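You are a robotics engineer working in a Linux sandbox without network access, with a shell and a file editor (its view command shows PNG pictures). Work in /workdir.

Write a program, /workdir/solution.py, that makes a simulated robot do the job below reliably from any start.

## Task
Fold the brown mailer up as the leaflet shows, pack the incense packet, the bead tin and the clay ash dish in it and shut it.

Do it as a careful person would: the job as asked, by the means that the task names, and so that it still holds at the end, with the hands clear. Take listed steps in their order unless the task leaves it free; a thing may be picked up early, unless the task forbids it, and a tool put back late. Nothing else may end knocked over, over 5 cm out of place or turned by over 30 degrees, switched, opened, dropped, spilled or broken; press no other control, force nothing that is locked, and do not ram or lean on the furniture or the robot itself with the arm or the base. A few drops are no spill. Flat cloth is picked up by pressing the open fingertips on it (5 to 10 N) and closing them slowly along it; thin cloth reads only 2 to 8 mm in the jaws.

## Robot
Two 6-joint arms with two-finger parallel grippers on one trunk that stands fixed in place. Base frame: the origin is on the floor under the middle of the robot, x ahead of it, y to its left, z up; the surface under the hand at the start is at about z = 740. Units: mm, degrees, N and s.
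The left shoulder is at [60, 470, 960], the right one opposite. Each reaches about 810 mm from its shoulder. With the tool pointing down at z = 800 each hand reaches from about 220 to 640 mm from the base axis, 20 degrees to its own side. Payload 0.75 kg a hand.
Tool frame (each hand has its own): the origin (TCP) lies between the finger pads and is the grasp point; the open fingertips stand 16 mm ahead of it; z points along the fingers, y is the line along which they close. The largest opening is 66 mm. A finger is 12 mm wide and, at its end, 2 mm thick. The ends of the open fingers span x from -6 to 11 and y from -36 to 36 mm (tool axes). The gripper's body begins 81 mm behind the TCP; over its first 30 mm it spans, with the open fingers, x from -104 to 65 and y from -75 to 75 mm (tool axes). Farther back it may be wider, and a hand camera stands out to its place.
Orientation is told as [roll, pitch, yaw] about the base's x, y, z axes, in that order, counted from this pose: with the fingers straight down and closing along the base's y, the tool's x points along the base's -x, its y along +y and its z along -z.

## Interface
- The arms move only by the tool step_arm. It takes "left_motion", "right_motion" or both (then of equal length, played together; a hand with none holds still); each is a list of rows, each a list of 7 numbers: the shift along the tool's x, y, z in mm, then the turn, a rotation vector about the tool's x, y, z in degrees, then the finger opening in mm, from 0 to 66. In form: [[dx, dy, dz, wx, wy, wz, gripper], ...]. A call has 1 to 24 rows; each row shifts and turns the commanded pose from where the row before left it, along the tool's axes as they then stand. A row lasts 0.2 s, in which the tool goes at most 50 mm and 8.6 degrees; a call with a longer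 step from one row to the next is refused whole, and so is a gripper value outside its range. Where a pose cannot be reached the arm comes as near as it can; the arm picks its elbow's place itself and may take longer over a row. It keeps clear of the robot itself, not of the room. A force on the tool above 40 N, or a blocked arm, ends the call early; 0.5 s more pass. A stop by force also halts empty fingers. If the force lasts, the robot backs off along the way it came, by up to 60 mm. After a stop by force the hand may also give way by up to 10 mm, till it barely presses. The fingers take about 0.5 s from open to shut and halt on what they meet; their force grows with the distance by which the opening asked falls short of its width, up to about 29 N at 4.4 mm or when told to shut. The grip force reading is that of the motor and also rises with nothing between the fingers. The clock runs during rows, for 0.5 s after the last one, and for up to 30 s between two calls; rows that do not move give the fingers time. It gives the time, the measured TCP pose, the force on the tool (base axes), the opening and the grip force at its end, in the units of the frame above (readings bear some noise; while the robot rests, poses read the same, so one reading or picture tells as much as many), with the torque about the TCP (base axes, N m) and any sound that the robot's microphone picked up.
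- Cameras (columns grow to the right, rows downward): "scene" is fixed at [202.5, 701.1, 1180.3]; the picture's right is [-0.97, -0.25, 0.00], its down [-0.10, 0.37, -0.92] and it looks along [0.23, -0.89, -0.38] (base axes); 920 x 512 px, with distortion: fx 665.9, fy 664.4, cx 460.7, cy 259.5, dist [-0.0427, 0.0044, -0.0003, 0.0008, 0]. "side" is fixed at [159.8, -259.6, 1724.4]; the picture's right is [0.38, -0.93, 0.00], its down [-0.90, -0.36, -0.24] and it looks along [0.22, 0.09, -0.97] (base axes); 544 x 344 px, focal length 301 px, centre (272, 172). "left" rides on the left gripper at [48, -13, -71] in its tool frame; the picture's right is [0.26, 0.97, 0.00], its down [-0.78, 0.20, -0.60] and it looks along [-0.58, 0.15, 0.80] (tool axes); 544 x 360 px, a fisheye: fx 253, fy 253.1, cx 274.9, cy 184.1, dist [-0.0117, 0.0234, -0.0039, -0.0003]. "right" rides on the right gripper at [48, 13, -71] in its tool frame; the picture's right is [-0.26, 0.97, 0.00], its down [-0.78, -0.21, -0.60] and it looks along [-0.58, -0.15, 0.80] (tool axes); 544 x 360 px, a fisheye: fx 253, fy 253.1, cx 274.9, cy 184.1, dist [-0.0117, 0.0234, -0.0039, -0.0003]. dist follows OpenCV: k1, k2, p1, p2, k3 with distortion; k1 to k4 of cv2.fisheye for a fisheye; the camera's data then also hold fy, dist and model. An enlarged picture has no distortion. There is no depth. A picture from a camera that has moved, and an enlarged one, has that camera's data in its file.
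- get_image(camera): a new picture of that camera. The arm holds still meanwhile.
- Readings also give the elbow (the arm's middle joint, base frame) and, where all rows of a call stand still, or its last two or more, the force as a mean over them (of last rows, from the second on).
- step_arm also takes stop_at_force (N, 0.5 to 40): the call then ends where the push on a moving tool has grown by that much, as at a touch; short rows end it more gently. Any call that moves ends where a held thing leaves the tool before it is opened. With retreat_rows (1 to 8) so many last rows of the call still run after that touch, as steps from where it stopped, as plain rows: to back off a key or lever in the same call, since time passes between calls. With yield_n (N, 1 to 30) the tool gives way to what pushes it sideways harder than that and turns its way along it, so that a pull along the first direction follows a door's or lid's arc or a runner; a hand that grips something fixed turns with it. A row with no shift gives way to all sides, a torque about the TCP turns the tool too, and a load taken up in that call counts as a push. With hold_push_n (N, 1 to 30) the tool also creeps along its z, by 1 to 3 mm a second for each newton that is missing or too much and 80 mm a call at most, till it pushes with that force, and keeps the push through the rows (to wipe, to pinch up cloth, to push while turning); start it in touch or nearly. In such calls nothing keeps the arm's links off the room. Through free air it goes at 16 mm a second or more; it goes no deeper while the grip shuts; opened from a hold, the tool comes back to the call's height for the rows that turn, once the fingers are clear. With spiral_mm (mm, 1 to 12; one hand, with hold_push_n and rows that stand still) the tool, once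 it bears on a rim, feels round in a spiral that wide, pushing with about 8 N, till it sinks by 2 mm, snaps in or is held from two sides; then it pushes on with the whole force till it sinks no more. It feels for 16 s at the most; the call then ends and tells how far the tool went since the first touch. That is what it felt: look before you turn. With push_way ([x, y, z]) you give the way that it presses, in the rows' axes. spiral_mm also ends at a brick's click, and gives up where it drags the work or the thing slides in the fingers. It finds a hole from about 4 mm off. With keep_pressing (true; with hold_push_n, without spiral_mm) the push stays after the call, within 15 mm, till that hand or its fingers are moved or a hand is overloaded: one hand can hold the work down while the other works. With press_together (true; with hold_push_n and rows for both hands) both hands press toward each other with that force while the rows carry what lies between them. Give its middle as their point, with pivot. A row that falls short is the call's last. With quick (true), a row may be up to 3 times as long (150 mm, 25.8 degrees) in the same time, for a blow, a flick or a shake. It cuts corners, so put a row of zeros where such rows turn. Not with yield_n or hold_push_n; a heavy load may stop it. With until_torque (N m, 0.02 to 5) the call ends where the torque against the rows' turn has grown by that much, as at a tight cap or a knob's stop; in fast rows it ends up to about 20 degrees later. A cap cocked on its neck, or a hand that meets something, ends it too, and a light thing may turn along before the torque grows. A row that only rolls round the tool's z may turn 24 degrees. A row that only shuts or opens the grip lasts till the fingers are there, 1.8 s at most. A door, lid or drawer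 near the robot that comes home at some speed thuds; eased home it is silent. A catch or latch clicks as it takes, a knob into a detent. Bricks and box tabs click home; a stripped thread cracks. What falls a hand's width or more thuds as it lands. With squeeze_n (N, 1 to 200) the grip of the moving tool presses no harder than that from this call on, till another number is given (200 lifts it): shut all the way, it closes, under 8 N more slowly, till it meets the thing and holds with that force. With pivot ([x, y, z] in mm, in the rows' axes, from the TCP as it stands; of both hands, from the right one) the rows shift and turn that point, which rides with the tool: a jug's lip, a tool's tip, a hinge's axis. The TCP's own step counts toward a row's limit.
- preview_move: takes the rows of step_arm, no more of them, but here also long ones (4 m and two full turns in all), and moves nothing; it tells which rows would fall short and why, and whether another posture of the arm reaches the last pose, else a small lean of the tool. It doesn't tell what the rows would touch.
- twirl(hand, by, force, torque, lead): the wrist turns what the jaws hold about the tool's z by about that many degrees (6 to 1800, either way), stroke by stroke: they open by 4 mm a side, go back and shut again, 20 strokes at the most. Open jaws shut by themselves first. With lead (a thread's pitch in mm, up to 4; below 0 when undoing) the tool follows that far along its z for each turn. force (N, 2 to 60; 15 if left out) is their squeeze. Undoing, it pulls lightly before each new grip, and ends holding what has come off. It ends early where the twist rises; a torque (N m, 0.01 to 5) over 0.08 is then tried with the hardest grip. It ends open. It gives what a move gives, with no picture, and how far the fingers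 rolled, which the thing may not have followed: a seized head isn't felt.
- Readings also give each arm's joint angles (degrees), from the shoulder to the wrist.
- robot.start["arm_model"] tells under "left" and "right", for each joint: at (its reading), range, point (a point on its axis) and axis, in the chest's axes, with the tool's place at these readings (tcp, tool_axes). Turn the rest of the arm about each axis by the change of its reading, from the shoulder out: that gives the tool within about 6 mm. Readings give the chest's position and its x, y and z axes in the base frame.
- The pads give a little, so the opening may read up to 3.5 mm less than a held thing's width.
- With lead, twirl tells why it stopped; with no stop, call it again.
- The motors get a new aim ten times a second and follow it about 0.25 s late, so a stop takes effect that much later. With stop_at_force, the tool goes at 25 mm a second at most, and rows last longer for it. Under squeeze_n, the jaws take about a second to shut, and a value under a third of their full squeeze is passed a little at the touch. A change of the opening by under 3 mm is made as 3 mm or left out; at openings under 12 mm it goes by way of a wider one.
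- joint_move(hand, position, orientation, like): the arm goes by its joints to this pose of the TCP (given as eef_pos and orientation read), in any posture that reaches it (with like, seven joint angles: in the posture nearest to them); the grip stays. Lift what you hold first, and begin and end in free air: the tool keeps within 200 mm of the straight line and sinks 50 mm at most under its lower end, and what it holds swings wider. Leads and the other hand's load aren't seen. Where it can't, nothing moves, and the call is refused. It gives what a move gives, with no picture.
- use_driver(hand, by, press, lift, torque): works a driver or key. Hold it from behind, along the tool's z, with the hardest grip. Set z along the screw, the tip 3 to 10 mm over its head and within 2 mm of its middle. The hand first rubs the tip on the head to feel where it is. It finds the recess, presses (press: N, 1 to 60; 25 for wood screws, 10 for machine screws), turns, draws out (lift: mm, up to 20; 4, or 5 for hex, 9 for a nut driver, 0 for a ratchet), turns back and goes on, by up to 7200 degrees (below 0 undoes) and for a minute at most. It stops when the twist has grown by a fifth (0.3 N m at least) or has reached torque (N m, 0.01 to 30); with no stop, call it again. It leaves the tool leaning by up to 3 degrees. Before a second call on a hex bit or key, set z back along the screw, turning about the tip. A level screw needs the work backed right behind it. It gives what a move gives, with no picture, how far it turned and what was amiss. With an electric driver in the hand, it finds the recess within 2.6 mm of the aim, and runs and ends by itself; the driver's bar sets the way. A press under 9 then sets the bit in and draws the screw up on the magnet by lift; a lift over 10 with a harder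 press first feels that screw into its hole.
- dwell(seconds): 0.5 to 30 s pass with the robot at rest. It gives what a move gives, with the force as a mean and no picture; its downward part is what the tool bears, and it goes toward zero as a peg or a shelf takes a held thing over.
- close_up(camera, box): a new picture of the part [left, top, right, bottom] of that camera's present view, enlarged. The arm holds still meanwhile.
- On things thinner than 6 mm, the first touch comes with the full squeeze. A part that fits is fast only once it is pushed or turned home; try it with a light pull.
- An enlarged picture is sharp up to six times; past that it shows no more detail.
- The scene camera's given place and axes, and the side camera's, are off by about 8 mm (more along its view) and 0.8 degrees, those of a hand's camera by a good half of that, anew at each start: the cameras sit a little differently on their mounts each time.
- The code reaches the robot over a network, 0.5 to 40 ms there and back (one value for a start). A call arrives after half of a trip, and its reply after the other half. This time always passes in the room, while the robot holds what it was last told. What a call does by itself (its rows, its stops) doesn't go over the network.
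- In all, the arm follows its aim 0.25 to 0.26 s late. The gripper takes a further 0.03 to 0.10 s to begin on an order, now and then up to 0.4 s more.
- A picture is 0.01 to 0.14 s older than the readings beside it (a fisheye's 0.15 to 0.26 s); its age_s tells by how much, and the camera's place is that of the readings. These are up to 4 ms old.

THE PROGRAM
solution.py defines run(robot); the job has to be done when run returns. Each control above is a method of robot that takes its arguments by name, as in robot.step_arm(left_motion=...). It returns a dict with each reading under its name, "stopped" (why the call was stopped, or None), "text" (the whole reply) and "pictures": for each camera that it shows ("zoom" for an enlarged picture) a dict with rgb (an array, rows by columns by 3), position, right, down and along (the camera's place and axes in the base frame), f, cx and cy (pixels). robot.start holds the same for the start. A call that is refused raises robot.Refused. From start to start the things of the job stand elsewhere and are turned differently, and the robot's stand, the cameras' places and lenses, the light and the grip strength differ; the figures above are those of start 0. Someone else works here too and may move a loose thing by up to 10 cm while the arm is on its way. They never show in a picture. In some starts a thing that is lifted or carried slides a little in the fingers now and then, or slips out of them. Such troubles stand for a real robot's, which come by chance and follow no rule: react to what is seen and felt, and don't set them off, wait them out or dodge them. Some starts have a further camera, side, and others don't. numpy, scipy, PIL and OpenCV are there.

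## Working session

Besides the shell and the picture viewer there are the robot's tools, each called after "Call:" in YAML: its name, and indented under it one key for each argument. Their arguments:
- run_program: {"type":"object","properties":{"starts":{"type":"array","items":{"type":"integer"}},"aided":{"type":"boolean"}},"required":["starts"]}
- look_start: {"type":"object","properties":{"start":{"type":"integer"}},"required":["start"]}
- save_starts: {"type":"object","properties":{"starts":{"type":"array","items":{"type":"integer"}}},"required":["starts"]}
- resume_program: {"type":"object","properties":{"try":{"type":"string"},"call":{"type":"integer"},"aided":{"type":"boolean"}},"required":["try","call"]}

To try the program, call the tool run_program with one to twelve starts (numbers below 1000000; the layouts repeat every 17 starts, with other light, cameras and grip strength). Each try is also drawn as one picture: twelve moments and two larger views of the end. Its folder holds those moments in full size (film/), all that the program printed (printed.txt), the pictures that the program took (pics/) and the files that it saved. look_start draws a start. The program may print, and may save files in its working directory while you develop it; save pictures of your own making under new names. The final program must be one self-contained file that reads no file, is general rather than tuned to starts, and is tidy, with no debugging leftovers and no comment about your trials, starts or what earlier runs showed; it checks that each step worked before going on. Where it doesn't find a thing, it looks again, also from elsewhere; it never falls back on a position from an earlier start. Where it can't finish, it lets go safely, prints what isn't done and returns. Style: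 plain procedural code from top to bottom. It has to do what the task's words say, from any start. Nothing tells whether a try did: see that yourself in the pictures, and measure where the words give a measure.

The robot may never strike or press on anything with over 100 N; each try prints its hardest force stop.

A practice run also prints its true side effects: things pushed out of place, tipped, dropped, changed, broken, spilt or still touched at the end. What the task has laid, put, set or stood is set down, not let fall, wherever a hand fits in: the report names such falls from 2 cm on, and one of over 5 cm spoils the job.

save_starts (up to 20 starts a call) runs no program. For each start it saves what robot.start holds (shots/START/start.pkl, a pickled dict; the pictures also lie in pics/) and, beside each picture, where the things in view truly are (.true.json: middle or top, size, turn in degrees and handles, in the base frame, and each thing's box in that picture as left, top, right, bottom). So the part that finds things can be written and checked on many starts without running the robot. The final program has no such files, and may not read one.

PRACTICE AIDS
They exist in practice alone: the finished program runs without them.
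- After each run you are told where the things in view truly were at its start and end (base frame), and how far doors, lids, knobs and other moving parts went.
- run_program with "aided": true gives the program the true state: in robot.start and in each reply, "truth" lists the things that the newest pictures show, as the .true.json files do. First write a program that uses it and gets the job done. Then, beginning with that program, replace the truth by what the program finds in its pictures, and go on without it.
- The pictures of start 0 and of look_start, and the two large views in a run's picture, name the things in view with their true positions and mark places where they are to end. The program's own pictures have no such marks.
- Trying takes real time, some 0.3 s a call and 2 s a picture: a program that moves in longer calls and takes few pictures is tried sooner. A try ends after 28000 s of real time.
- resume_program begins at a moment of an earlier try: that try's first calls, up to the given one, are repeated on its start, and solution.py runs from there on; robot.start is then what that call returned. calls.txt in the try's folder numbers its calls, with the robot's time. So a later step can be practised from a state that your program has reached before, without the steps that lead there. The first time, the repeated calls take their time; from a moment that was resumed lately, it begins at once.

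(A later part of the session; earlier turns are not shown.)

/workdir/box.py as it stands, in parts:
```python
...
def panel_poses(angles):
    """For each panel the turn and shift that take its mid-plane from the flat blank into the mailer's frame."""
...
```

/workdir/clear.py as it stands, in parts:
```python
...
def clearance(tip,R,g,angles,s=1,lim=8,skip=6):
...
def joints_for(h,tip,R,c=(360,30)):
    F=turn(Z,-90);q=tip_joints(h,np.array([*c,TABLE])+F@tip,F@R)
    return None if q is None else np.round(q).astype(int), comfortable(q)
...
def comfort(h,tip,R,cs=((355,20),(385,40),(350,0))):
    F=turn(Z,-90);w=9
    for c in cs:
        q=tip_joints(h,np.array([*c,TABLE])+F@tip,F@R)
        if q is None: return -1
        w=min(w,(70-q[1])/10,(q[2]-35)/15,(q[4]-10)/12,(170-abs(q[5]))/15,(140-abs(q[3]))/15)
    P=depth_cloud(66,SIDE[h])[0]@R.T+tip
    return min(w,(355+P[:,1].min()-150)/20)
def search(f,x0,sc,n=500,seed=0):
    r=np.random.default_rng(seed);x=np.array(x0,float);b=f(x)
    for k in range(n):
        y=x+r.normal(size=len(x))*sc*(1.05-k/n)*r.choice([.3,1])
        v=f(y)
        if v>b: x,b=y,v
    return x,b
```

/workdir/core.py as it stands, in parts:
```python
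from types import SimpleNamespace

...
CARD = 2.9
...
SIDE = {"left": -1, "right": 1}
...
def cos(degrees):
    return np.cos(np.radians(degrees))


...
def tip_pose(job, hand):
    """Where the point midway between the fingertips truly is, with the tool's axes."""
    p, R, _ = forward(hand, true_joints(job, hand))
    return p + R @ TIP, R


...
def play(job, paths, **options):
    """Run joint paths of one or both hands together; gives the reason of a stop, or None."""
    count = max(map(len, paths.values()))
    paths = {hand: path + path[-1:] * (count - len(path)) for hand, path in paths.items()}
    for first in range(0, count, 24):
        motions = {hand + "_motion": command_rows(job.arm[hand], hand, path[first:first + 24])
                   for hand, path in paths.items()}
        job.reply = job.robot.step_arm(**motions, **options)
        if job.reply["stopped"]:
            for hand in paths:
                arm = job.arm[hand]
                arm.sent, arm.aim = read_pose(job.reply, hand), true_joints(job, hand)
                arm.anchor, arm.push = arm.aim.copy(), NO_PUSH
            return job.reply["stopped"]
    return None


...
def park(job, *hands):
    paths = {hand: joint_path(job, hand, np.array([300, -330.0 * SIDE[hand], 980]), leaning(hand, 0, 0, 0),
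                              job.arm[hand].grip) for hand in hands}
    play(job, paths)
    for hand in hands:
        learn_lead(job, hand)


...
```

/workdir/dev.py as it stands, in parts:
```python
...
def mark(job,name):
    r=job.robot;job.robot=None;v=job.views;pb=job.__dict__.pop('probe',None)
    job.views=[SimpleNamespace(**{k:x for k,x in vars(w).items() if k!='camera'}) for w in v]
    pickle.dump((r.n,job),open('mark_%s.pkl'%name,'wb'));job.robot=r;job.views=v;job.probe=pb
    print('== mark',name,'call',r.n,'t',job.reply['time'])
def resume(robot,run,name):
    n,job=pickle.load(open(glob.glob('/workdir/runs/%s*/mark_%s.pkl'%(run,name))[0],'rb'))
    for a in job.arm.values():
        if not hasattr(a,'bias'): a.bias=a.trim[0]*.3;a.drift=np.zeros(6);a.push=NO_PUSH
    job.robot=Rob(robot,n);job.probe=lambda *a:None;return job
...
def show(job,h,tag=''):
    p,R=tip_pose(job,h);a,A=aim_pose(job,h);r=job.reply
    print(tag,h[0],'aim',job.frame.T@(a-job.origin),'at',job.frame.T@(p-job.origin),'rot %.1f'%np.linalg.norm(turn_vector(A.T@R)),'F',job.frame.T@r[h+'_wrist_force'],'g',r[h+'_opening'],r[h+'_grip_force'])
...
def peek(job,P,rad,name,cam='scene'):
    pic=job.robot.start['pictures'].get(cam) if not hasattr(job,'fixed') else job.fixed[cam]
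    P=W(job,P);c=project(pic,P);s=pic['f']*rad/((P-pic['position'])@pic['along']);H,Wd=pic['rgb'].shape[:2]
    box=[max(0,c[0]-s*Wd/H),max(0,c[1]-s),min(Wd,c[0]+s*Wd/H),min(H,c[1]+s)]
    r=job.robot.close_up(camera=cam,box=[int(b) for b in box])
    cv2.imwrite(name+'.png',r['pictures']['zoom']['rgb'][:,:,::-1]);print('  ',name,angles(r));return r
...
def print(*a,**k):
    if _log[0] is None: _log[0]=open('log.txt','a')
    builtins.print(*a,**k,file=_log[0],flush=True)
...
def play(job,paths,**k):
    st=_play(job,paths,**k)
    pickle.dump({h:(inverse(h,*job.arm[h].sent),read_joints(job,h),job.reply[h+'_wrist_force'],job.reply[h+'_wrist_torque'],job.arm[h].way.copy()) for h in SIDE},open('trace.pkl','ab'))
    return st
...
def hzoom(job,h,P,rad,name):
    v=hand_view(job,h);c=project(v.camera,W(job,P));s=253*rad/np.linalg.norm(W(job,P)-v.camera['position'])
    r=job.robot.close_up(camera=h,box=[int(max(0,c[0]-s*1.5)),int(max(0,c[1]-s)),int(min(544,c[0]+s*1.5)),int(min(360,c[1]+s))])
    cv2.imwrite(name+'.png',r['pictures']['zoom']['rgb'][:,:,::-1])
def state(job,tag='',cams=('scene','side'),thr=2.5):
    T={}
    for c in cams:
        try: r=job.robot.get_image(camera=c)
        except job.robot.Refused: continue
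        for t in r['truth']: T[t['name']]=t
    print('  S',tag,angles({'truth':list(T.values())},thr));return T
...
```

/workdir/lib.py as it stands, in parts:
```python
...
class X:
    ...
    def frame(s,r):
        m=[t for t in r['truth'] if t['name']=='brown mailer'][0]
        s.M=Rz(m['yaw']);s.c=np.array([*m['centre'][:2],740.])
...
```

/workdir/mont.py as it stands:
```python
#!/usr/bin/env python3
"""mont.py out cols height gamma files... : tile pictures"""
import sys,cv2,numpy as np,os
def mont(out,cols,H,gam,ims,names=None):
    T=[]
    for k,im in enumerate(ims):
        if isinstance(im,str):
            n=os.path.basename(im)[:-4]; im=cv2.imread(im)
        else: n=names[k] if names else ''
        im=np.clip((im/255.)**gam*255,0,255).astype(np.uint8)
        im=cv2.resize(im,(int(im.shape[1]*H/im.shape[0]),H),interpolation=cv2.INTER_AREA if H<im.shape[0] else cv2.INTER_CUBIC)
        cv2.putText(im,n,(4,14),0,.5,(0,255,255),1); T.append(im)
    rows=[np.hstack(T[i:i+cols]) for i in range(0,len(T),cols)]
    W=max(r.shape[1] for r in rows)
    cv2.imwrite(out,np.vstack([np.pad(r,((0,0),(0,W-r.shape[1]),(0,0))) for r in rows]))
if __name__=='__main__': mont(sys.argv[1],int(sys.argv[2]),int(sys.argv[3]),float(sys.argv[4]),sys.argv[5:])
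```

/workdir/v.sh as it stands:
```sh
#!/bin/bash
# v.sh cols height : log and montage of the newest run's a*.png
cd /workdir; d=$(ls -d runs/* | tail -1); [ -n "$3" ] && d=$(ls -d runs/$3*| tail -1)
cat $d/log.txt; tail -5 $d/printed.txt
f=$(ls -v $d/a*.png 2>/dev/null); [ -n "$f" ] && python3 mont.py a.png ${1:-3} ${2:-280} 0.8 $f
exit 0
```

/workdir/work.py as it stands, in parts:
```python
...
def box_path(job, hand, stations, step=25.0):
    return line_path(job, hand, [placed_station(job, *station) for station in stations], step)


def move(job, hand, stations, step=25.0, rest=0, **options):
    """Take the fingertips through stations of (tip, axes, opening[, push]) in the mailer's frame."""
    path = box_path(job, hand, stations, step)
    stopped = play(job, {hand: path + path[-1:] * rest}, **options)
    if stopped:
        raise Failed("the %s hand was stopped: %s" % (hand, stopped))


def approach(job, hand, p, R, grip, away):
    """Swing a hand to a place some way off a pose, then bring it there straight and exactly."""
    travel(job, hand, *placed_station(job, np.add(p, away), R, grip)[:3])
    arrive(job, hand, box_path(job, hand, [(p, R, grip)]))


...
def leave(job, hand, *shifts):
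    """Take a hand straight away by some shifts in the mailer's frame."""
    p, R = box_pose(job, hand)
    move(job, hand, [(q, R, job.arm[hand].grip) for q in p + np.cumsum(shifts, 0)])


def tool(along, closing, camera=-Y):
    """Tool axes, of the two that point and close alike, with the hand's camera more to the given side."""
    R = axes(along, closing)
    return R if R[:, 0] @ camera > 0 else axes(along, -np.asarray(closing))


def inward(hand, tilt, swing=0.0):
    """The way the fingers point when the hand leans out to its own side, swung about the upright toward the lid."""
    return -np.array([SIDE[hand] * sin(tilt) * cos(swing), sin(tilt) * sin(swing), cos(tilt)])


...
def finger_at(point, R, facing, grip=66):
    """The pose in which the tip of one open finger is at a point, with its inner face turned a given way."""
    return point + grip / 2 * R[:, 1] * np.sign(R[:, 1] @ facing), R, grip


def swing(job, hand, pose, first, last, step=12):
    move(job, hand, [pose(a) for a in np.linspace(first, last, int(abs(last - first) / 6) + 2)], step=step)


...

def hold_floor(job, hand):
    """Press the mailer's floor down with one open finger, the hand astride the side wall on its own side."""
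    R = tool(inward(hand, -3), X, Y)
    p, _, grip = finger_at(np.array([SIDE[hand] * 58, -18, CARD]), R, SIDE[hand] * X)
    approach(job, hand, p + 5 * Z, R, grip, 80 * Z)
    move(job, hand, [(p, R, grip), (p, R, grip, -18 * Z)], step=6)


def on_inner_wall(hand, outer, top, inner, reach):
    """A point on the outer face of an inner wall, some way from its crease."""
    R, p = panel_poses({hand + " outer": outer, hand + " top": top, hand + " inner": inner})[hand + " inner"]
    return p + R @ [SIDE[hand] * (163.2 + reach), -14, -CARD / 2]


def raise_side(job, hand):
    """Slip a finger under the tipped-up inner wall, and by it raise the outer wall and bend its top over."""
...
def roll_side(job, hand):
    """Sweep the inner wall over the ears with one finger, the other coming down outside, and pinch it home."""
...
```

Call:
resume_program:
  try: "041_start4"
  call: 211

```text
start 4: the program crashed; ended at 385 s after 1 calls; force stops 0; side effects: mailer left side is still touched; picture: runs/043_start4/film.png
truly, at the start (base frame, mm): brown mailer middle [373.0, -67.0, 741.0], turned -77.0 degrees; incense packet middle [321.0, -357.0, 749.0], turned 145.0 degrees; brown mailer inside top [377.0, -66.0, 743.0], turned -77.0 degrees; bead tin middle [567.0, 291.0, 749.0], turned 32.0 degrees; clay ash dish middle [567.0, -237.0, 748.0], turned -143.0 degrees; brown mailer left outer wall middle [345.0, 55.0, 741.0], turned to -0.0 degrees (shut 90.0, open 0.0); brown mailer left wall top middle [337.0, 89.0, 741.0], turned to 0.0 degrees (shut 90.0, open 0.0); brown mailer left inner wall middle [329.0, 122.0, 741.0], turned to 0.0 degrees (shut 90.0, open 0.0); brown mailer left back ear middle [429.0, 63.0, 741.0], turned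 to 0.0 degrees (shut 90.0, open 0.0); brown mailer left front ear middle [265.0, 25.0, 741.0], turned to -0.0 degrees (shut 90.0, open 0.0); brown mailer right front ear middle [317.0, -197.0, 741.0], turned to -0.0 degrees (shut 90.0, open 0.0); brown mailer right wall top middle [410.0, -222.0, 741.0], turned to 0.0 degrees (shut 90.0, open 0.0); brown mailer right outer wall middle [402.0, -188.0, 741.0], turned to -0.0 degrees (shut 90.0, open 0.0); brown mailer right inner wall middle [418.0, -256.0, 741.0], turned to 0.0 degrees (shut 90.0, open 0.0); brown mailer back wall middle [457.0, -47.0, 741.0], turned to -0.0 degrees (shut 90.0, open 0.0); brown mailer front wall middle [290.0, -86.0, 741.0], turned to 0.0 degrees (shut 90.0, open 0.0)
truly, at the end (base frame, mm): brown mailer middle [369.0, 22.0, 742.0], turned -88.0 degrees; incense packet middle [321.0, -357.0, 749.0], turned 145.0 degrees; brown mailer inside top [373.0, 23.0, 743.0], turned -88.0 degrees; bead tin middle [567.0, 291.0, 749.0], turned 32.0 degrees; clay ash dish middle [567.0, -237.0, 748.0], turned -143.0 degrees; brown mailer left wall top middle [364.0, 182.0, 741.0], turned to 1.2 degrees (shut 90.0, open 0.0); brown mailer left outer wall middle [365.0, 147.0, 741.0], turned to -0.1 degrees (shut 90.0, open 0.0); brown mailer left inner wall middle [362.0, 215.0, 750.0], turned to 13.9 degrees (shut 90.0, open 0.0); brown mailer left front ear middle [328.0, 114.0, 776.0], turned to 83.1 degrees (shut 90.0, open 0.0); brown mailer right wall top middle [375.0, -137.0, 742.0], turned to 1.2 degrees (shut 90.0, open 0.0); brown mailer right inner wall middle [376.0, -171.0, 750.0], turned to 13.9 degrees (shut 90.0, open 0.0); brown mailer left back ear middle [405.0, 115.0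, 777.0], turned to 87.7 degrees (shut 90.0, open 0.0); brown mailer right front ear middle [335.0, -71.0, 776.0], turned to 83.8 degrees (shut 90.0, open 0.0); brown mailer right outer wall middle [374.0, -103.0, 742.0], turned to 0.0 degrees (shut 90.0, open 0.0); brown mailer right back ear middle [412.0, -70.0, 777.0], turned to 81.3 degrees (shut 90.0, open 0.0); brown mailer left lid wing middle [451.0, 131.0, 853.0], turned to -0.2 degrees (shut 90.0, open 0.0)
truly, parts that move: brown mailer left outer wall turns from 90 (shut) to 0 (open) degrees: -0 at the start, -0.1 to -0 on the way, -0.1 at the end; brown mailer left wall top turns from 90 (shut) to 0 (open) degrees: 0 at the start, 0 to 1.2 on the way, 1.2 at the end; brown mailer left inner wall turns from 90 (shut) to 0 (open) degrees: 0 at the start, 0 to 13.9 on the way, 13.9 at the end; brown mailer left back ear turns from 90 (shut) to 0 (open) degrees: 0 at the start, 0 to 87.7 on the way, 87.7 at the end; brown mailer left front ear turns from 90 (shut) to 0 (open) degrees: -0 at the start, -0 to 83.1 on the way, 83.1 at the end; brown mailer right front ear turns from 90 (shut) to 0 (open) degrees: -0 at the start, -0 to 83.8 on the way, 83.8 at the end; brown mailer right wall top turns from 90 (shut) to 0 (open) degrees: 0 at the start, 0 to 1.2 on the way, 1.2 at the end; brown mailer right outer wall turns from 90 (shut) to 0 (open) degrees: -0 at the start, -0 to -0 on the way, 0 at the end
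Traceback (most recent call last):
  File "solution.py", line 9, in run
    true_lie(job)
    ~~~~~~~~^^^^^
  File "/workdir/dev.py", line 123, in true_lie
    T=T or state(job,'lie');m=T['brown mailer'];job.lies.append(np.array([*m['centre'][:2],m['yaw']],float)+job.__dict__.get('off',np.array([-.5,-1.9,-.5])))
           ~~~~~^^^^^^^^^^^
  File "/workdir/dev.py", line 120, in state
    for t in r['truth']: T[t['name']]=t
             ~^^^^^^^^^
KeyError: 'truth'
```

Call:
resume_program:
  try: "041_start4"
  call: 211
  aided: true

```text
start 4: the program ran to its end; ended at 447 s after 43 calls; force stops 0; side effects: mailer is still touched; picture: runs/044_start4/film.png
truly, at the start (base frame, mm): brown mailer middle [373.0, -67.0, 741.0], turned -77.0 degrees; incense packet middle [321.0, -357.0, 749.0], turned 145.0 degrees; brown mailer inside top [377.0, -66.0, 743.0], turned -77.0 degrees; bead tin middle [567.0, 291.0, 749.0], turned 32.0 degrees; clay ash dish middle [567.0, -237.0, 748.0], turned -143.0 degrees; brown mailer left outer wall middle [345.0, 55.0, 741.0], turned to -0.0 degrees (shut 90.0, open 0.0); brown mailer left wall top middle [337.0, 89.0, 741.0], turned to 0.0 degrees (shut 90.0, open 0.0); brown mailer left inner wall middle [329.0, 122.0, 741.0], turned to 0.0 degrees (shut 90.0, open 0.0); brown mailer left back ear middle [429.0, 63.0, 741.0], turned to 0.0 degrees (shut 90.0, open 0.0); brown mailer left front ear middle [265.0, 25.0, 741.0], turned to -0.0 degrees (shut 90.0, open 0.0); brown mailer right front ear middle [317.0, -197.0, 741.0], turned to -0.0 degrees (shut 90.0, open 0.0); brown mailer right wall top middle [410.0, -222.0, 741.0], turned to 0.0 degrees (shut 90.0, open 0.0); brown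 mailer right outer wall middle [402.0, -188.0, 741.0], turned to -0.0 degrees (shut 90.0, open 0.0); brown mailer right inner wall middle [418.0, -256.0, 741.0], turned to 0.0 degrees (shut 90.0, open 0.0); brown mailer back wall middle [457.0, -47.0, 741.0], turned to -0.0 degrees (shut 90.0, open 0.0); brown mailer front wall middle [290.0, -86.0, 741.0], turned to 0.0 degrees (shut 90.0, open 0.0)
truly, at the end (base frame, mm): brown mailer middle [371.0, 21.0, 741.0], turned -88.0 degrees; incense packet middle [321.0, -357.0, 749.0], turned 145.0 degrees; brown mailer inside top [375.0, 21.0, 743.0], turned -88.0 degrees; bead tin middle [567.0, 291.0, 749.0], turned 32.0 degrees; clay ash dish middle [567.0, -237.0, 748.0], turned -143.0 degrees; brown mailer left front ear middle [329.0, 112.0, 776.0], turned to 83.1 degrees (shut 90.0, open 0.0); brown mailer left outer wall middle [366.0, 146.0, 742.0], turned to 0.0 degrees (shut 90.0, open 0.0); brown mailer left back ear middle [406.0, 113.0, 777.0], turned to 87.7 degrees (shut 90.0, open 0.0); brown mailer left wall top middle [365.0, 180.0, 742.0], turned to 1.1 degrees (shut 90.0, open 0.0); brown mailer front wall middle [309.0, 18.0, 772.0], turned to 76.4 degrees (shut 90.0, open 0.0); brown mailer left inner wall middle [364.0, 214.0, 750.0], turned to 13.9 degrees (shut 90.0, open 0.0); brown mailer back wall middle [433.0, 23.0, 772.0], turned to 74.7 degrees (shut 90.0, open 0.0); brown mailer left lid wing middle [451.0, 129.0, 853.0], turned to -0.2 degrees (shut 90.0, open 0.0); brown mailer lid middle [455.0, 24.0, 853.0], turned to 0.6 degrees (shut 90.0, open 0.0); brown mailer right front ear middle [336.0, -73.0, 776.0], turned to 83.8 degrees (shut 90.0, open 0.0); brown mailer right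 back ear middle [413.0, -71.0, 777.0], turned to 81.4 degrees (shut 90.0, open 0.0)
truly, parts that move: brown mailer left outer wall turns from 90 (shut) to 0 (open) degrees: -0 at the start, -0.1 to -0 on the way, 0 at the end; brown mailer left wall top turns from 90 (shut) to 0 (open) degrees: 0 at the start, 0 to 1.2 on the way, 1.1 at the end; brown mailer left inner wall turns from 90 (shut) to 0 (open) degrees: 0 at the start, 0 to 13.9 on the way, 13.9 at the end; brown mailer left back ear turns from 90 (shut) to 0 (open) degrees: 0 at the start, 0 to 87.7 on the way, 87.7 at the end; brown mailer left front ear turns from 90 (shut) to 0 (open) degrees: -0 at the start, -0 to 83.1 on the way, 83.1 at the end; brown mailer right front ear turns from 90 (shut) to 0 (open) degrees: -0 at the start, -0 to 103.2 on the way, 83.8 at the end; brown mailer right wall top turns from 90 (shut) to 0 (open) degrees: 0 at the start, 0 to 55.8 on the way, 27.6 at the end; brown mailer right outer wall turns from 90 (shut) to 0 (open) degrees: -0 at the start, -0 to 93.2 on the way, 60.1 at the end
```

```bash
cd /workdir && ./v.sh 3 300 | head -30
```

```text
  S lie liw=13.9 lfe=83.1 riw=13.9 lbe=87.7 rfe=83.8 rbe=81.3 [([369.0, 22.0, 742.0], -88.0, 0)]
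 l aim [-91.  -18.    4.6] at [-90.3 -17.6   4.9] rot 0.2 F [-4.4 -2.6 18.3] g 65.1 0.1
== mark held call 221 t 397.6
half r aim [143.6 -14.  112.9] at [146.7 -14.6 110.1] rot 0.6 F [ 1.3 -0.7 -2.1] g 66.0 0.1
   a1 lfe=83.1 riw=26.0 lbe=87.7 lwt=1.1 rwt=7.5 fw=76.5 row=36.5 liw=13.9 rfe=83.7 [([370.0, 21.0, 741.0], -88.0, 0)]
raised r aim [ 31.3 -14.  112.6] at [ 33.8 -14.2 112.9] rot 0.4 F [ 2.8 -2.5  3. ] g 65.7 0.2
   a2 lfe=83.1 riw=40.9 lbe=87.7 rwt=28.9 lwt=1.1 fw=76.4 rfe=95.8 row=91.6 liw=13.9 rbe=94.9 [([370.0, 21.0, 741.0], -88.0, 0)]
sprung r aim [223.5 -14.6  84. ] at [223.5 -14.6  84. ] rot 0.0 F [-0.4  0.8  1.8] g 58.0 0.0
   a3 lfe=83.1 lbe=87.7 lwt=1.1 riw=20.8 fw=76.4 rwt=13.8 liw=13.9 bw=74.1 row=49.8 [([370.0, 21.0, 741.0], -88.0, 0)]
over r aim [ 94.4 -14.   88. ] at [ 94.8 -13.7  89.9] rot 0.2 F [ 3.7 -2.9  1.5] g 58.0 0.1
   a4 lfe=83.1 riw=29.7 rwt=21.6 lbe=87.7 rfe=89.4 row=89.6 lwt=1.1 rbe=89.4 fw=76.4 [([370.0, 21.0, 741.0], -88.0, 0)]
level r aim [ 76.7 -14.   61.1] at [ 77.9 -13.3  63.1] rot 0.3 F [ 3.3 -2.6  3.2] g 58.0 0.1
   a5 lfe=83.1 rwt=46.6 riw=42.2 rfe=103.2 row=93.2 lbe=87.7 rbe=101.3 lwt=1.1 fw=76.4 liw=13.9 [([370.0, 21.0, 741.0], -88.0, 0)]
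down r aim [ 77.2 -14.   36. ] at [ 75.2 -12.3  40.7] rot 0.8 F [ 1.2 -1.2  4. ] g 38.8 1.2
   a6 lfe=83.1 rwt=55.8 riw=73.0 rfe=102.8 row=93.1 rbe=102.6 lbe=87.7 lwt=1.1 fw=76.5 liw=13.9 [([370.0, 21.0, 741.0], -88.0, 0)]
nearly r aim [ 85.5 -14.   28.1] at [ 82.7 -12.1  37. ] rot 1.0 F [ 5.  -3.9  9.1] g 23.9 13.6
   a7 lfe=83.1 riw=103.7 rwt=48.1 rfe=95.7 row=91.6 rbe=95.9 lbe=87.7 lwt=1.1 fw=76.2 liw=13.9 [([370.0, 21.0, 741.0], -88.0, 0)]
shut r aim [ 89.9 -14.   24. ] at [ 86.1 -11.8  37.2] rot 1.2 F [ 1.5 -1.3  9.6] g 19.8 23.9
   a8 lfe=83.1 riw=112.1 rwt=45.7 rfe=89.3 row=89.5 rbe=89.3 lbe=87.7 lwt=1.1 fw=76.2 liw=13.9 [([371.0, 21.0, 741.0], -88.0, 0)]
end r aim [348.7 -77.3 239.1] at [348.7 -77.3 239.1] rot 0.0 F [-0.5  2.3 -0.2] g 29.8 0.0
   a9 lfe=83.1 lbe=87.7 lwt=1.1 fw=76.4 liw=13.9 bw=74.7 l=0.6 rfe=83.8 rbe=81.4 [([371.0, 21.0, 741.0], -88.0, 0)]
== mark rside call 254 t 446.7
```

View /workdir/a.png

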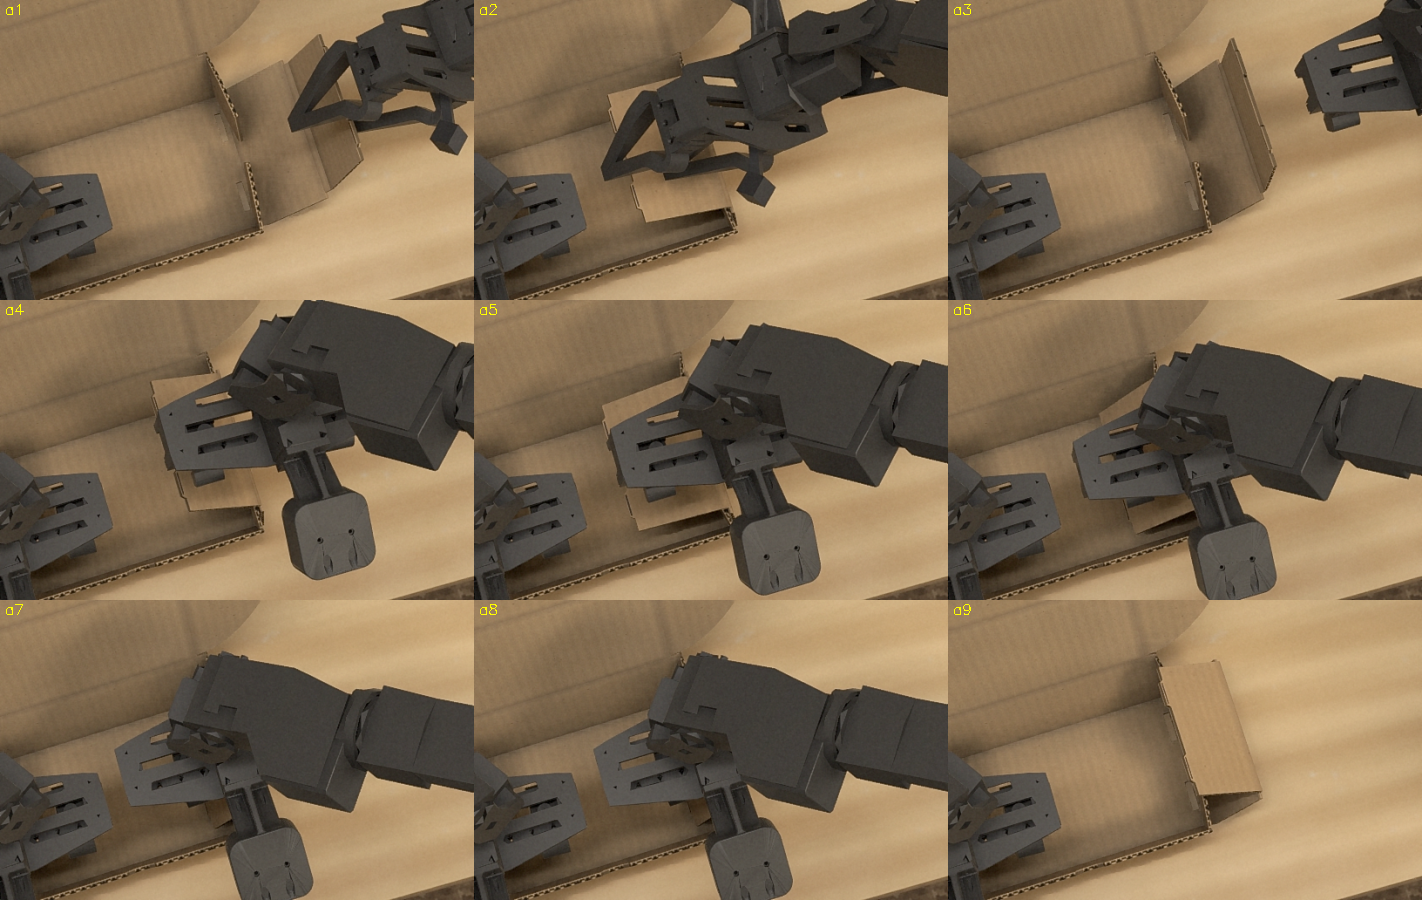

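```bash
cd /workdir && python3 - <<'E'
s=open('work.py').read()
s=s.replace('''def hold_floor(''','''def nudge_pose(hand, wall, angle):
    """A pose with one open finger outside the front wall, or behind the lid's wing."""
    s, end = SIDE[hand], 1 if wall == "back" else -1
    R, p = panel_poses({wall: angle})[wall]
    point, tilt = ([112 * s, 180], 35) if wall == "back" else ([45 * s, -102], 12)
    return finger_at(p + R @ [*point, -CARD / 2], tool(inward(hand, tilt), Y, SIDE[hand] * X), -end * Y)


def nudge_wall(job, hand, wall):
    """Push a wall in till its ears meet the floor, so that it comes to rest as upright as it can."""
    def pose(angle):
        return nudge_pose(hand, wall, angle)

    first = 66 if wall == "back" else 55
    approach(job, hand, *pose(first), 40 * Z + 40 * SIDE[hand] * X)
    swing(job, hand, pose, first, 97)
    job.probe(wall)
    swing(job, hand, pose, 97, 72, step=8)
    leave(job, hand, 50 * Z + 40 * SIDE[hand] * X)


def hold_floor(''')
open('work.py','w').write(s)
E
cat > t1.py <<'E'
from work import *
from clear import *
np.set_printoptions(precision=1,suppress=True,linewidth=200)
def chk(hand,tag,st,A,lim=12):
    print(hand[0],tag,st[0],round(st[2]),joints_for(hand,st[0],st[1],(355,10))[0],'%.1f'%comfort(hand,st[0],st[1]),[c for c in clearance(*st,A,SIDE[hand],lim=lim,skip=16)])
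base={'front':78,'back':78,**{h+' '+w+' ear':88 for h in SIDE for w in('front','back')}}
for w in('back','front'):
    for a in (60,95): chk('right',w+str(a),nudge_pose('right',w,a),{**base,w:max(a,76)})
E
python3 t1.py
cat > solution.py <<'E'
import sys; sys.path.insert(0,'/workdir')
from dev import *
def run(robot):
    job=resume(robot,'044_start4','held');k=[0]
    job.fixed=pickle.load(open('/workdir/shots/4/start.pkl','rb'))['pictures']
    def probe(n):
        k[0]+=1;show(job,'right',n);peek(job,[100,0,50],110,'a%d'%k[0],'side')
    job.probe=probe
    nudge_wall(job,'right','back');nudge_wall(job,'right','front');park(job,'right');state(job);job.probe=lambda n:None
    raise_side(job,'right');mark(job,'raised');job.probe=probe;roll_side(job,'right');park(job,'right');probe('end')
    mark(job,'rside')
E
```

```text
r back60 [112.   85.3 109.8] 66 [ 33  30  93  43  45 -85] 2.9 []
r back95 [112.   11.5 127.1] 66 [ 39  19 108  45  39 -84] 2.4 ['f-/right wing -7(d18)']
r front60 [ 45.  -46.3  42.3] 66 [ 58  35  91   9  44 -38] 2.7 ['f+/front 9(d23)']
r front95 [ 45.  -18.3  49.4] 66 [ 55  37  86   9  48 -41] 2.4 ['f+/front 1(d18)']
```

Call:
resume_program:
  try: "044_start4"
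  call: 221
  aided: true

```text
start 4: the program crashed; ended at 462 s after 45 calls; force stops 0; side effects: mailer is still touched; mailer right side is still touched; mailer right inner is still touched; picture: runs/045_start4/film.png
truly, at the start (base frame, mm): brown mailer middle [373.0, -67.0, 741.0], turned -77.0 degrees; incense packet middle [321.0, -357.0, 749.0], turned 145.0 degrees; brown mailer inside top [377.0, -66.0, 743.0], turned -77.0 degrees; bead tin middle [567.0, 291.0, 749.0], turned 32.0 degrees; clay ash dish middle [567.0, -237.0, 748.0], turned -143.0 degrees; brown mailer left outer wall middle [345.0, 55.0, 741.0], turned to -0.0 degrees (shut 90.0, open 0.0); brown mailer left wall top middle [337.0, 89.0, 741.0], turned to 0.0 degrees (shut 90.0, open 0.0); brown mailer left inner wall middle [329.0, 122.0, 741.0], turned to 0.0 degrees (shut 90.0, open 0.0); brown mailer left back ear middle [429.0, 63.0, 741.0], turned to 0.0 degrees (shut 90.0, open 0.0); brown mailer left front ear middle [265.0, 25.0, 741.0], turned to -0.0 degrees (shut 90.0, open 0.0); brown mailer right front ear middle [317.0, -197.0, 741.0], turned to -0.0 degrees (shut 90.0, open 0.0); brown mailer right wall top middle [410.0, -222.0, 741.0], turned to 0.0 degrees (shut 90.0, open 0.0); brown mailer right outer wall middle [402.0, -188.0, 741.0], turned to -0.0 degrees (shut 90.0, open 0.0); brown mailer right inner wall middle [418.0, -256.0, 741.0], turned to 0.0 degrees (shut 90.0, open 0.0); brown mailer back wall middle [457.0, -47.0, 741.0], turned to -0.0 degrees (shut 90.0, open 0.0); brown mailer front wall middle [290.0, -86.0, 741.0], turned to 0.0 degrees (shut 90.0, open 0.0)
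truly, at the end (base frame, mm): brown mailer middle [371.0, 21.0, 741.0], turned -88.0 degrees; incense packet middle [321.0, -357.0, 749.0], turned 145.0 degrees; brown mailer inside top [375.0, 21.0, 743.0], turned -88.0 degrees; bead tin middle [567.0, 291.0, 749.0], turned 32.0 degrees; clay ash dish middle [567.0, -237.0, 748.0], turned -143.0 degrees; brown mailer left front ear middle [332.0, 112.0, 775.0], turned to 83.0 degrees (shut 90.0, open 0.0); brown mailer right inner wall middle [373.0, -57.0, 779.0], turned to 101.2 degrees (shut 90.0, open 0.0); brown mailer right front ear middle [339.0, -70.0, 775.0], turned to 90.4 degrees (shut 90.0, open 0.0); brown mailer right outer wall middle [374.0, -73.0, 773.0], turned to 90.0 degrees (shut 90.0, open 0.0); brown mailer right wall top middle [374.0, -69.0, 806.0], turned to 59.6 degrees (shut 90.0, open 0.0); brown mailer left outer wall middle [366.0, 146.0, 742.0], turned to 0.0 degrees (shut 90.0, open 0.0); brown mailer right back ear middle [410.0, -67.0, 776.0], turned to 91.6 degrees (shut 90.0, open 0.0); brown mailer left back ear middle [404.0, 113.0, 776.0], turned to 87.7 degrees (shut 90.0, open 0.0); brown mailer left wall top middle [365.0, 180.0, 742.0], turned to 1.1 degrees (shut 90.0, open 0.0); brown mailer front wall middle [312.0, 19.0, 772.0], turned to 80.8 degrees (shut 90.0, open 0.0); brown mailer left inner wall middle [364.0, 214.0, 750.0], turned to 13.9 degrees (shut 90.0, open 0.0)
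truly, parts that move: brown mailer left outer wall turns from 90 (shut) to 0 (open) degrees: -0 at the start, -0.1 to -0 on the way, 0 at the end; brown mailer left wall top turns from 90 (shut) to 0 (open) degrees: 0 at the start, 0 to 1.2 on the way, 1.1 at the end; brown mailer left inner wall turns from 90 (shut) to 0 (open) degrees: 0 at the start, 0 to 13.9 on the way, 13.9 at the end; brown mailer left back ear turns from 90 (shut) to 0 (open) degrees: 0 at the start, 0 to 87.7 on the way, 87.7 at the end; brown mailer left front ear turns from 90 (shut) to 0 (open) degrees: -0 at the start, -0 to 83.1 on the way, 83 at the end; brown mailer right front ear turns from 90 (shut) to 0 (open) degrees: -0 at the start, -0 to 100.2 on the way, 90.4 at the end; brown mailer right wall top turns from 90 (shut) to 0 (open) degrees: 0 at the start, 0 to 68.1 on the way, 59.6 at the end; brown mailer right outer wall turns from 90 (shut) to 0 (open) degrees: -0 at the start, -0 to 91.8 on the way, 90 at the end
Traceback (most recent call last):
  File "solution.py", line 10, in run
    raise_side(job,'right');mark(job,'raised');job.probe=probe;roll_side(job,'right');park(job,'right');probe('end')
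                                                               ~~~~~~~~~^^^^^^^^^^^^^
  File "/workdir/work.py", line 327, in roll_side
    move(job, hand, [astride(60, 4), astride(75, 0)], step=8)
    ~~~~^^^^^^^^^^^^^^^^^^^^^^^^^^^^^^^^^^^^^^^^^^^^^^^^^^^^^
  File "/workdir/work.py", line 18, in move
    raise Failed("the %s hand was stopped: %s" % (hand, stopped))
core.Failed: the right hand was stopped: stopped in row 4 (right hand): the held thing left the tool; the commanded pose is now the measured one
```

```bash
cd /workdir && ./v.sh 3 300 | head -30
```

```text
back r aim [112.    7.1 126.7] at [114.5  10.7 125.2] rot 0.3 F [-2.3  5.  -1.2] g 66.0 0.0
   a1 lfe=83.1 rlw=6.0 lbe=87.7 lwt=1.1 fw=76.5 liw=13.9 rbe=81.3 bw=92.5 rfe=83.7 [([370.0, 21.0, 741.0], -88.0, 0)]
front r aim [ 45.  -16.6  49.3] at [ 44.8 -20.   49.4] rot 0.5 F [ 4.  -4.2  0.4] g 66.0 0.1
   a2 lfe=83.1 lbe=87.7 rfe=83.7 fw=90.0 lwt=1.1 rbe=81.3 bw=81.8 liw=13.9 l=1.4 [([370.0, 21.0, 741.0], -88.0, 0)]
  S  lfe=83.1 lbe=87.7 fw=82.6 liw=13.9 bw=81.8 rfe=83.7 rbe=81.3 [([370.0, 21.0, 741.0], -88.0, 0)]
== mark raised call 252 t 444.3
sprung r aim [223.2 -15.1  84.9] at [223.2 -15.1  84.9] rot 0.0 F [-0.6  0.   1.3] g 58.0 0.1
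   a3 lfe=83.1 lbe=87.7 lwt=1.1 riw=20.4 fw=81.8 rwt=15.6 liw=13.9 bw=80.0 row=49.1 [([371.0, 21.0, 741.0], -88.0, 0)]
over r aim [ 94.4 -14.   88. ] at [ 95.5 -13.9  88.5] rot 0.3 F [ 3.  -1.9  1.9] g 58.0 0.0
   a4 lfe=83.1 riw=29.3 rwt=24.1 lbe=87.7 rfe=89.3 row=89.0 lwt=1.1 rbe=89.2 rlw=1.4 fw=81.2 [([371.0, 21.0, 741.0], -88.0, 0)]
level r aim [ 76.7 -14.   61.1] at [ 77.7 -12.8  62.3] rot 0.3 F [ 3.8 -1.6  2.3] g 58.0 0.0
   a5 lfe=83.1 rwt=51.3 riw=40.7 rfe=94.2 row=91.0 lbe=87.7 rbe=93.5 lwt=1.1 fw=81.1 rlw=1.4 [([371.0, 21.0, 741.0], -88.0, 0)]
down r aim [ 77.2 -14.   36. ] at [ 76.6 -10.8  40.4] rot 0.6 F [ 4.2 -1.5  4.6] g 38.4 1.5
   a6 lfe=83.0 rwt=68.1 riw=61.9 rfe=100.1 row=91.8 rbe=99.3 lbe=87.7 lwt=1.1 fw=80.8 liw=13.9 [([371.0, 21.0, 741.0], -88.0, 0)]
   [266] STOP stopped in row 4 (right hand): the held thing left the tool; the commanded pose is now the measured one
    move(job, hand, [astride(60, 4), astride(75, 0)], step=8)
    ~~~~^^^^^^^^^^^^^^^^^^^^^^^^^^^^^^^^^^^^^^^^^^^^^^^^^^^^^
  File "/workdir/work.py", line 18, in move
    raise Failed("the %s hand was stopped: %s" % (hand, stopped))
core.Failed: the right hand was stopped: stopped in row 4 (right hand): the held thing left the tool; the commanded pose is now the measured one
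```

```bash
cd /workdir && python3 - <<'E'
s=open('work.py').read()
s=s.replace('''    path = box_path(job, hand, stations, step)
    stopped = play(job, {hand: path + path[-1:] * rest}, **options)
    if stopped:
        raise''','''    path = box_path(job, hand, stations, step)
    path += path[-1:] * rest
    stopped = play(job, {hand: path}, **options)
    while stopped and "left the tool" in stopped and job.rows_done < len(path):
        path = path[job.rows_done:]
        stopped = play(job, {hand: path}, **options)
    if stopped and "left the tool" not in stopped:
        raise''')
open('work.py','w').write(s)
s=open('core.py').read()
s=s.replace('''        if job.reply["stopped"]:
            for hand in paths:''','''        if job.reply["stopped"]:
            row = re.search(r"row (\\d+)", job.reply["stopped"])
            job.rows_done = first + (int(row.group(1)) if row else 24)
            for hand in paths:''').replace('from types import','import re\nfrom types import')
open('core.py','w').write(s)
E
cat >> dev.py <<'E'
def ang(job,tag,h,keys,cam='side'):
    r=job.robot.get_image(camera=cam);sh=lambda n:''.join(w[0] for w in n[13:].split())
    d={sh(t['name']):t['now'] for t in r['truth'] if 'now' in t and 'mailer' in t['name']}
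    p,R=tip_pose(job,h);q=job.reply
    print(tag,' '.join('%s=%.0f'%(k,d[k]) for k in keys.split() if k in d),'| at',job.frame.T@(p-job.origin),'F',job.frame.T@q[h+'_wrist_force'],'g',q[h+'_opening'],q[h+'_grip_force']);return d
E
cat > solution.py <<'E'
import sys; sys.path.insert(0,'/workdir')
from dev import *
def run(robot):
    job=resume(robot,'045_start4','raised');k=[0];hand='right';s=1
    job.fixed=pickle.load(open('/workdir/shots/4/start.pkl','rb'))['pictures']
    pr=lambda t:ang(job,t,hand,'row rwt riw rfe rbe fw bw')
    def pose(point, grip, tilt=12):
        return finger_at(point, tool(inward(hand, tilt), X, Y), s * X, grip)
    def astride(inner, tilt,r=38):
        point = on_inner_wall(hand, 90, 90, inner, r)
        return pose(point, (98 - s * point[0]) / cos(tilt), tilt)
    approach(job, hand, *pose(np.array([195 * s, -14, 92]), 58), 40 * Z)
    move(job, hand, [pose(on_inner_wall(hand, 90, top, 10, 36) + 4 * s * X, 58) for top in range(10, 45, 10)], step=14);pr('over')
    move(job, hand, [pose(np.array([75,-14,78.]),40,5)],step=8);pr('near')
    move(job, hand, [pose(np.array([77,-14,68.]),36,5)],step=6);pr('near2')
    move(job, hand, [pose(np.array([77,-14,62.]),30,5)],step=6);pr('near3')
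    move(job, hand, [pose(np.array([77,-14,57.]),24,3)],step=6);pr('near4')
    mark(job,'near');hzoom(job,'left',[88,0,55],60,'a1')
    for z,g in ((52,21),(45,21),(36,21),(28,21)):
        move(job, hand, [pose(np.array([77,-14,z]),g,0)],step=6);pr(z)
    hzoom(job,'left',[88,0,40],60,'a2')
    R=tool(-Z,X,Y)
    for g in (17,13,10,6):
        move(job,hand,[(np.array([89.,-14,24]),R,g)],rest=3);pr('g%d'%g)
    hzoom(job,'left',[88,0,40],60,'a3')
    move(job,hand,[(np.array([89.,-14,24]),R,6,-20*Z)],rest=3);pr('down')
    p=np.array([89.,-14,24]);move(job, hand, [(p, R, 30), (p, R, 30), (p + 70 * Z, R, 30)]);park(job,'right');pr('end')
    peek(job,[100,0,50],110,'a4','side')
E
```

```text
(no output)
```

Call:
resume_program:
  try: "045_start4"
  call: 252
  aided: true

```text
start 4: the program crashed; ended at 473 s after 40 calls; force stops 1, the hardest at 49 N; side effects: mailer is still touched; mailer right roll is still touched; mailer right inner is still touched; picture: runs/046_start4/film.png
truly, at the start (base frame, mm): brown mailer middle [373.0, -67.0, 741.0], turned -77.0 degrees; incense packet middle [321.0, -357.0, 749.0], turned 145.0 degrees; brown mailer inside top [377.0, -66.0, 743.0], turned -77.0 degrees; bead tin middle [567.0, 291.0, 749.0], turned 32.0 degrees; clay ash dish middle [567.0, -237.0, 748.0], turned -143.0 degrees; brown mailer left outer wall middle [345.0, 55.0, 741.0], turned to -0.0 degrees (shut 90.0, open 0.0); brown mailer left wall top middle [337.0, 89.0, 741.0], turned to 0.0 degrees (shut 90.0, open 0.0); brown mailer left inner wall middle [329.0, 122.0, 741.0], turned to 0.0 degrees (shut 90.0, open 0.0); brown mailer left back ear middle [429.0, 63.0, 741.0], turned to 0.0 degrees (shut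 90.0, open 0.0); brown mailer left front ear middle [265.0, 25.0, 741.0], turned to -0.0 degrees (shut 90.0, open 0.0); brown mailer right front ear middle [317.0, -197.0, 741.0], turned to -0.0 degrees (shut 90.0, open 0.0); brown mailer right wall top middle [410.0, -222.0, 741.0], turned to 0.0 degrees (shut 90.0, open 0.0); brown mailer right outer wall middle [402.0, -188.0, 741.0], turned to -0.0 degrees (shut 90.0, open 0.0); brown mailer right inner wall middle [418.0, -256.0, 741.0], turned to 0.0 degrees (shut 90.0, open 0.0); brown mailer back wall middle [457.0, -47.0, 741.0], turned to -0.0 degrees (shut 90.0, open 0.0); brown mailer front wall middle [290.0, -86.0, 741.0], turned to 0.0 degrees (shut 90.0, open 0.0)
truly, at the end (base frame, mm): brown mailer middle [371.0, 21.0, 741.0], turned -88.0 degrees; incense packet middle [321.0, -357.0, 749.0], turned 145.0 degrees; brown mailer inside top [375.0, 21.0, 743.0], turned -88.0 degrees; bead tin middle [567.0, 291.0, 749.0], turned 32.0 degrees; clay ash dish middle [567.0, -237.0, 748.0], turned -143.0 degrees; brown mailer right wall top middle [373.0, -40.0, 798.0], turned to 42.7 degrees (shut 90.0, open 0.0); brown mailer right inner wall middle [372.0, -6.0, 798.0], turned to 22.2 degrees (shut 90.0, open 0.0); brown mailer left front ear middle [312.0, 112.0, 780.0], turned to 83.0 degrees (shut 90.0, open 0.0); brown mailer left outer wall middle [367.0, 146.0, 742.0], turned to 0.1 degrees (shut 90.0, open 0.0); brown mailer right outer wall middle [374.0, -58.0, 770.0], turned to 117.8 degrees (shut 90.0, open 0.0); brown mailer right front ear middle [309.0, -51.0, 772.0], turned to 150.3 degrees (shut 90.0, open 0.0); brown mailer left wall top middle [365.0, 181.0, 742.0], turned to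 1.0 degrees (shut 90.0, open 0.0); brown mailer left back ear middle [424.0, 114.0, 780.0], turned to 87.6 degrees (shut 90.0, open 0.0); brown mailer front wall middle [297.0, 18.0, 765.0], turned to 49.6 degrees (shut 90.0, open 0.0); brown mailer right back ear middle [438.0, -46.0, 772.0], turned to 148.3 degrees (shut 90.0, open 0.0); brown mailer left inner wall middle [364.0, 214.0, 750.0], turned to 13.9 degrees (shut 90.0, open 0.0)
truly, parts that move: brown mailer left outer wall turns from 90 (shut) to 0 (open) degrees: -0 at the start, -0 to 0.1 on the way, 0.1 at the end; brown mailer left wall top turns from 90 (shut) to 0 (open) degrees: 0 at the start, 0 to 1.1 on the way, 1 at the end; brown mailer left inner wall turns from 90 (shut) to 0 (open) degrees: 0 at the start, 0 to 13.9 on the way, 13.9 at the end; brown mailer left back ear turns from 90 (shut) to 0 (open) degrees: 0 at the start, 0 to 87.7 on the way, 87.6 at the end; brown mailer left front ear turns from 90 (shut) to 0 (open) degrees: -0 at the start, -0 to 83.1 on the way, 83 at the end; brown mailer right front ear turns from 90 (shut) to 0 (open) degrees: -0 at the start, -0 to 159.2 on the way, 150.3 at the end; brown mailer right wall top turns from 90 (shut) to 0 (open) degrees: 0 at the start, 0 to 65.3 on the way, 42.7 at the end; brown mailer right outer wall turns from 90 (shut) to 0 (open) degrees: -0 at the start, -0 to 120.1 on the way, 117.8 at the end
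Traceback (most recent call last):
  File "solution.py", line 27, in run
    p=np.array([89.,-14,24]);move(job, hand, [(p, R, 30), (p, R, 30), (p + 70 * Z, R, 30)]);park(job,'right');pr('end')
                             ~~~~^^^^^^^^^^^^^^^^^^^^^^^^^^^^^^^^^^^^^^^^^^^^^^^^^^^^^^^^^^
  File "/workdir/work.py", line 22, in move
    raise Failed("the %s hand was stopped: %s" % (hand, stopped))
core.Failed: the right hand was stopped: stopped in row 2 (right hand): the force on the tool passed its limit at 49 N (the readings are from after the stop); the commanded pose is now the measured one
```

```bash
cd /workdir && ./v.sh 2 400 | head -30
```

```text
over row=89 rwt=25 riw=30 rfe=89 rbe=89 fw=81 | at [ 95.1 -13.9  88.3] F [ 3.3 -1.8  1.9] g 58.0 0.0
near row=84 rwt=35 riw=40 rfe=88 rbe=88 fw=81 | at [ 93.3 -13.2  79.8] F [ 3.2 -1.6  2.6] g 40.0 0.5
near2 row=80 rwt=52 riw=46 rfe=87 rbe=87 fw=81 | at [ 93.1 -13.   69.6] F [-0.3  0.8  3.6] g 36.3 0.0
near3 row=80 rwt=57 riw=42 rfe=87 rbe=87 fw=81 | at [ 88.8 -13.2  68.4] F [ 2.6 -4.2  8.4] g 30.4 0.4
near4 row=89 rwt=58 riw=36 rfe=89 rbe=89 fw=81 | at [ 82.3 -13.   68.4] F [ 2.8 -2.9 12. ] g 24.8 0.5
== mark near call 267 t 460.3
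52 row=92 rwt=60 riw=33 rfe=104 rbe=101 fw=81 | at [ 79.6 -12.8  67.2] F [ 3.4 -5.  15. ] g 21.1 1.2
45 row=93 rwt=62 riw=29 rfe=110 rbe=106 fw=81 | at [ 78.3 -12.9  67. ] F [ 4.8 -5.1 23. ] g 21.4 1.3
36 row=95 rwt=65 riw=24 rfe=126 rbe=116 fw=81 | at [ 76.8 -12.5  66.7] F [ 6.3 -8.  29.8] g 21.4 1.7
28 row=102 rwt=65 riw=22 rfe=147 rbe=146 fw=74 | at [ 68.9 -12.5  65.6] F [ 4.2 -7.2 31.8] g 20.5 0.0
g17 row=106 rwt=65 riw=22 rfe=150 rbe=150 fw=68 | at [ 66.1 -12.6  64.3] F [ 1.3 -8.  32. ] g 16.7 0.0
g13 row=110 rwt=63 riw=22 rfe=152 rbe=151 fw=63 | at [ 64.7 -12.7  62.9] F [-0.6 -7.  30.4] g 12.1 0.1
g10 row=112 rwt=59 riw=22 rfe=152 rbe=151 fw=59 | at [ 64.4 -12.6  61.8] F [-2.2 -4.6 27.5] g 8.7 0.0
g6 row=116 rwt=57 riw=22 rfe=156 rbe=155 fw=56 | at [ 63.4 -12.5  60.2] F [-3.2 -4.6 25.7] g 4.0 0.0
down row=120 rwt=56 riw=22 rfe=159 rbe=157 fw=50 | at [ 59.3 -12.5  57.6] F [-10.8   1.4  34.5] g 3.4 0.2
   [292] STOP stopped in row 2 (right hand): the force on the tool passed its limit at 49 N (the readings are from after the
    p=np.array([89.,-14,24]);move(job, hand, [(p, R, 30), (p, R, 30), (p + 70 * Z, R, 30)]);park(job,'right');pr('end')
                             ~~~~^^^^^^^^^^^^^^^^^^^^^^^^^^^^^^^^^^^^^^^^^^^^^^^^^^^^^^^^^^
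  File "/workdir/work.py", line 22, in move
    raise Failed("the %s hand was stopped: %s" % (hand, stopped))
core.Failed: the right hand was stopped: stopped in row 2 (right hand): the force on the tool passed its limit at 49 N (the readings are from after the stop); the commanded pose is now the measured one
```

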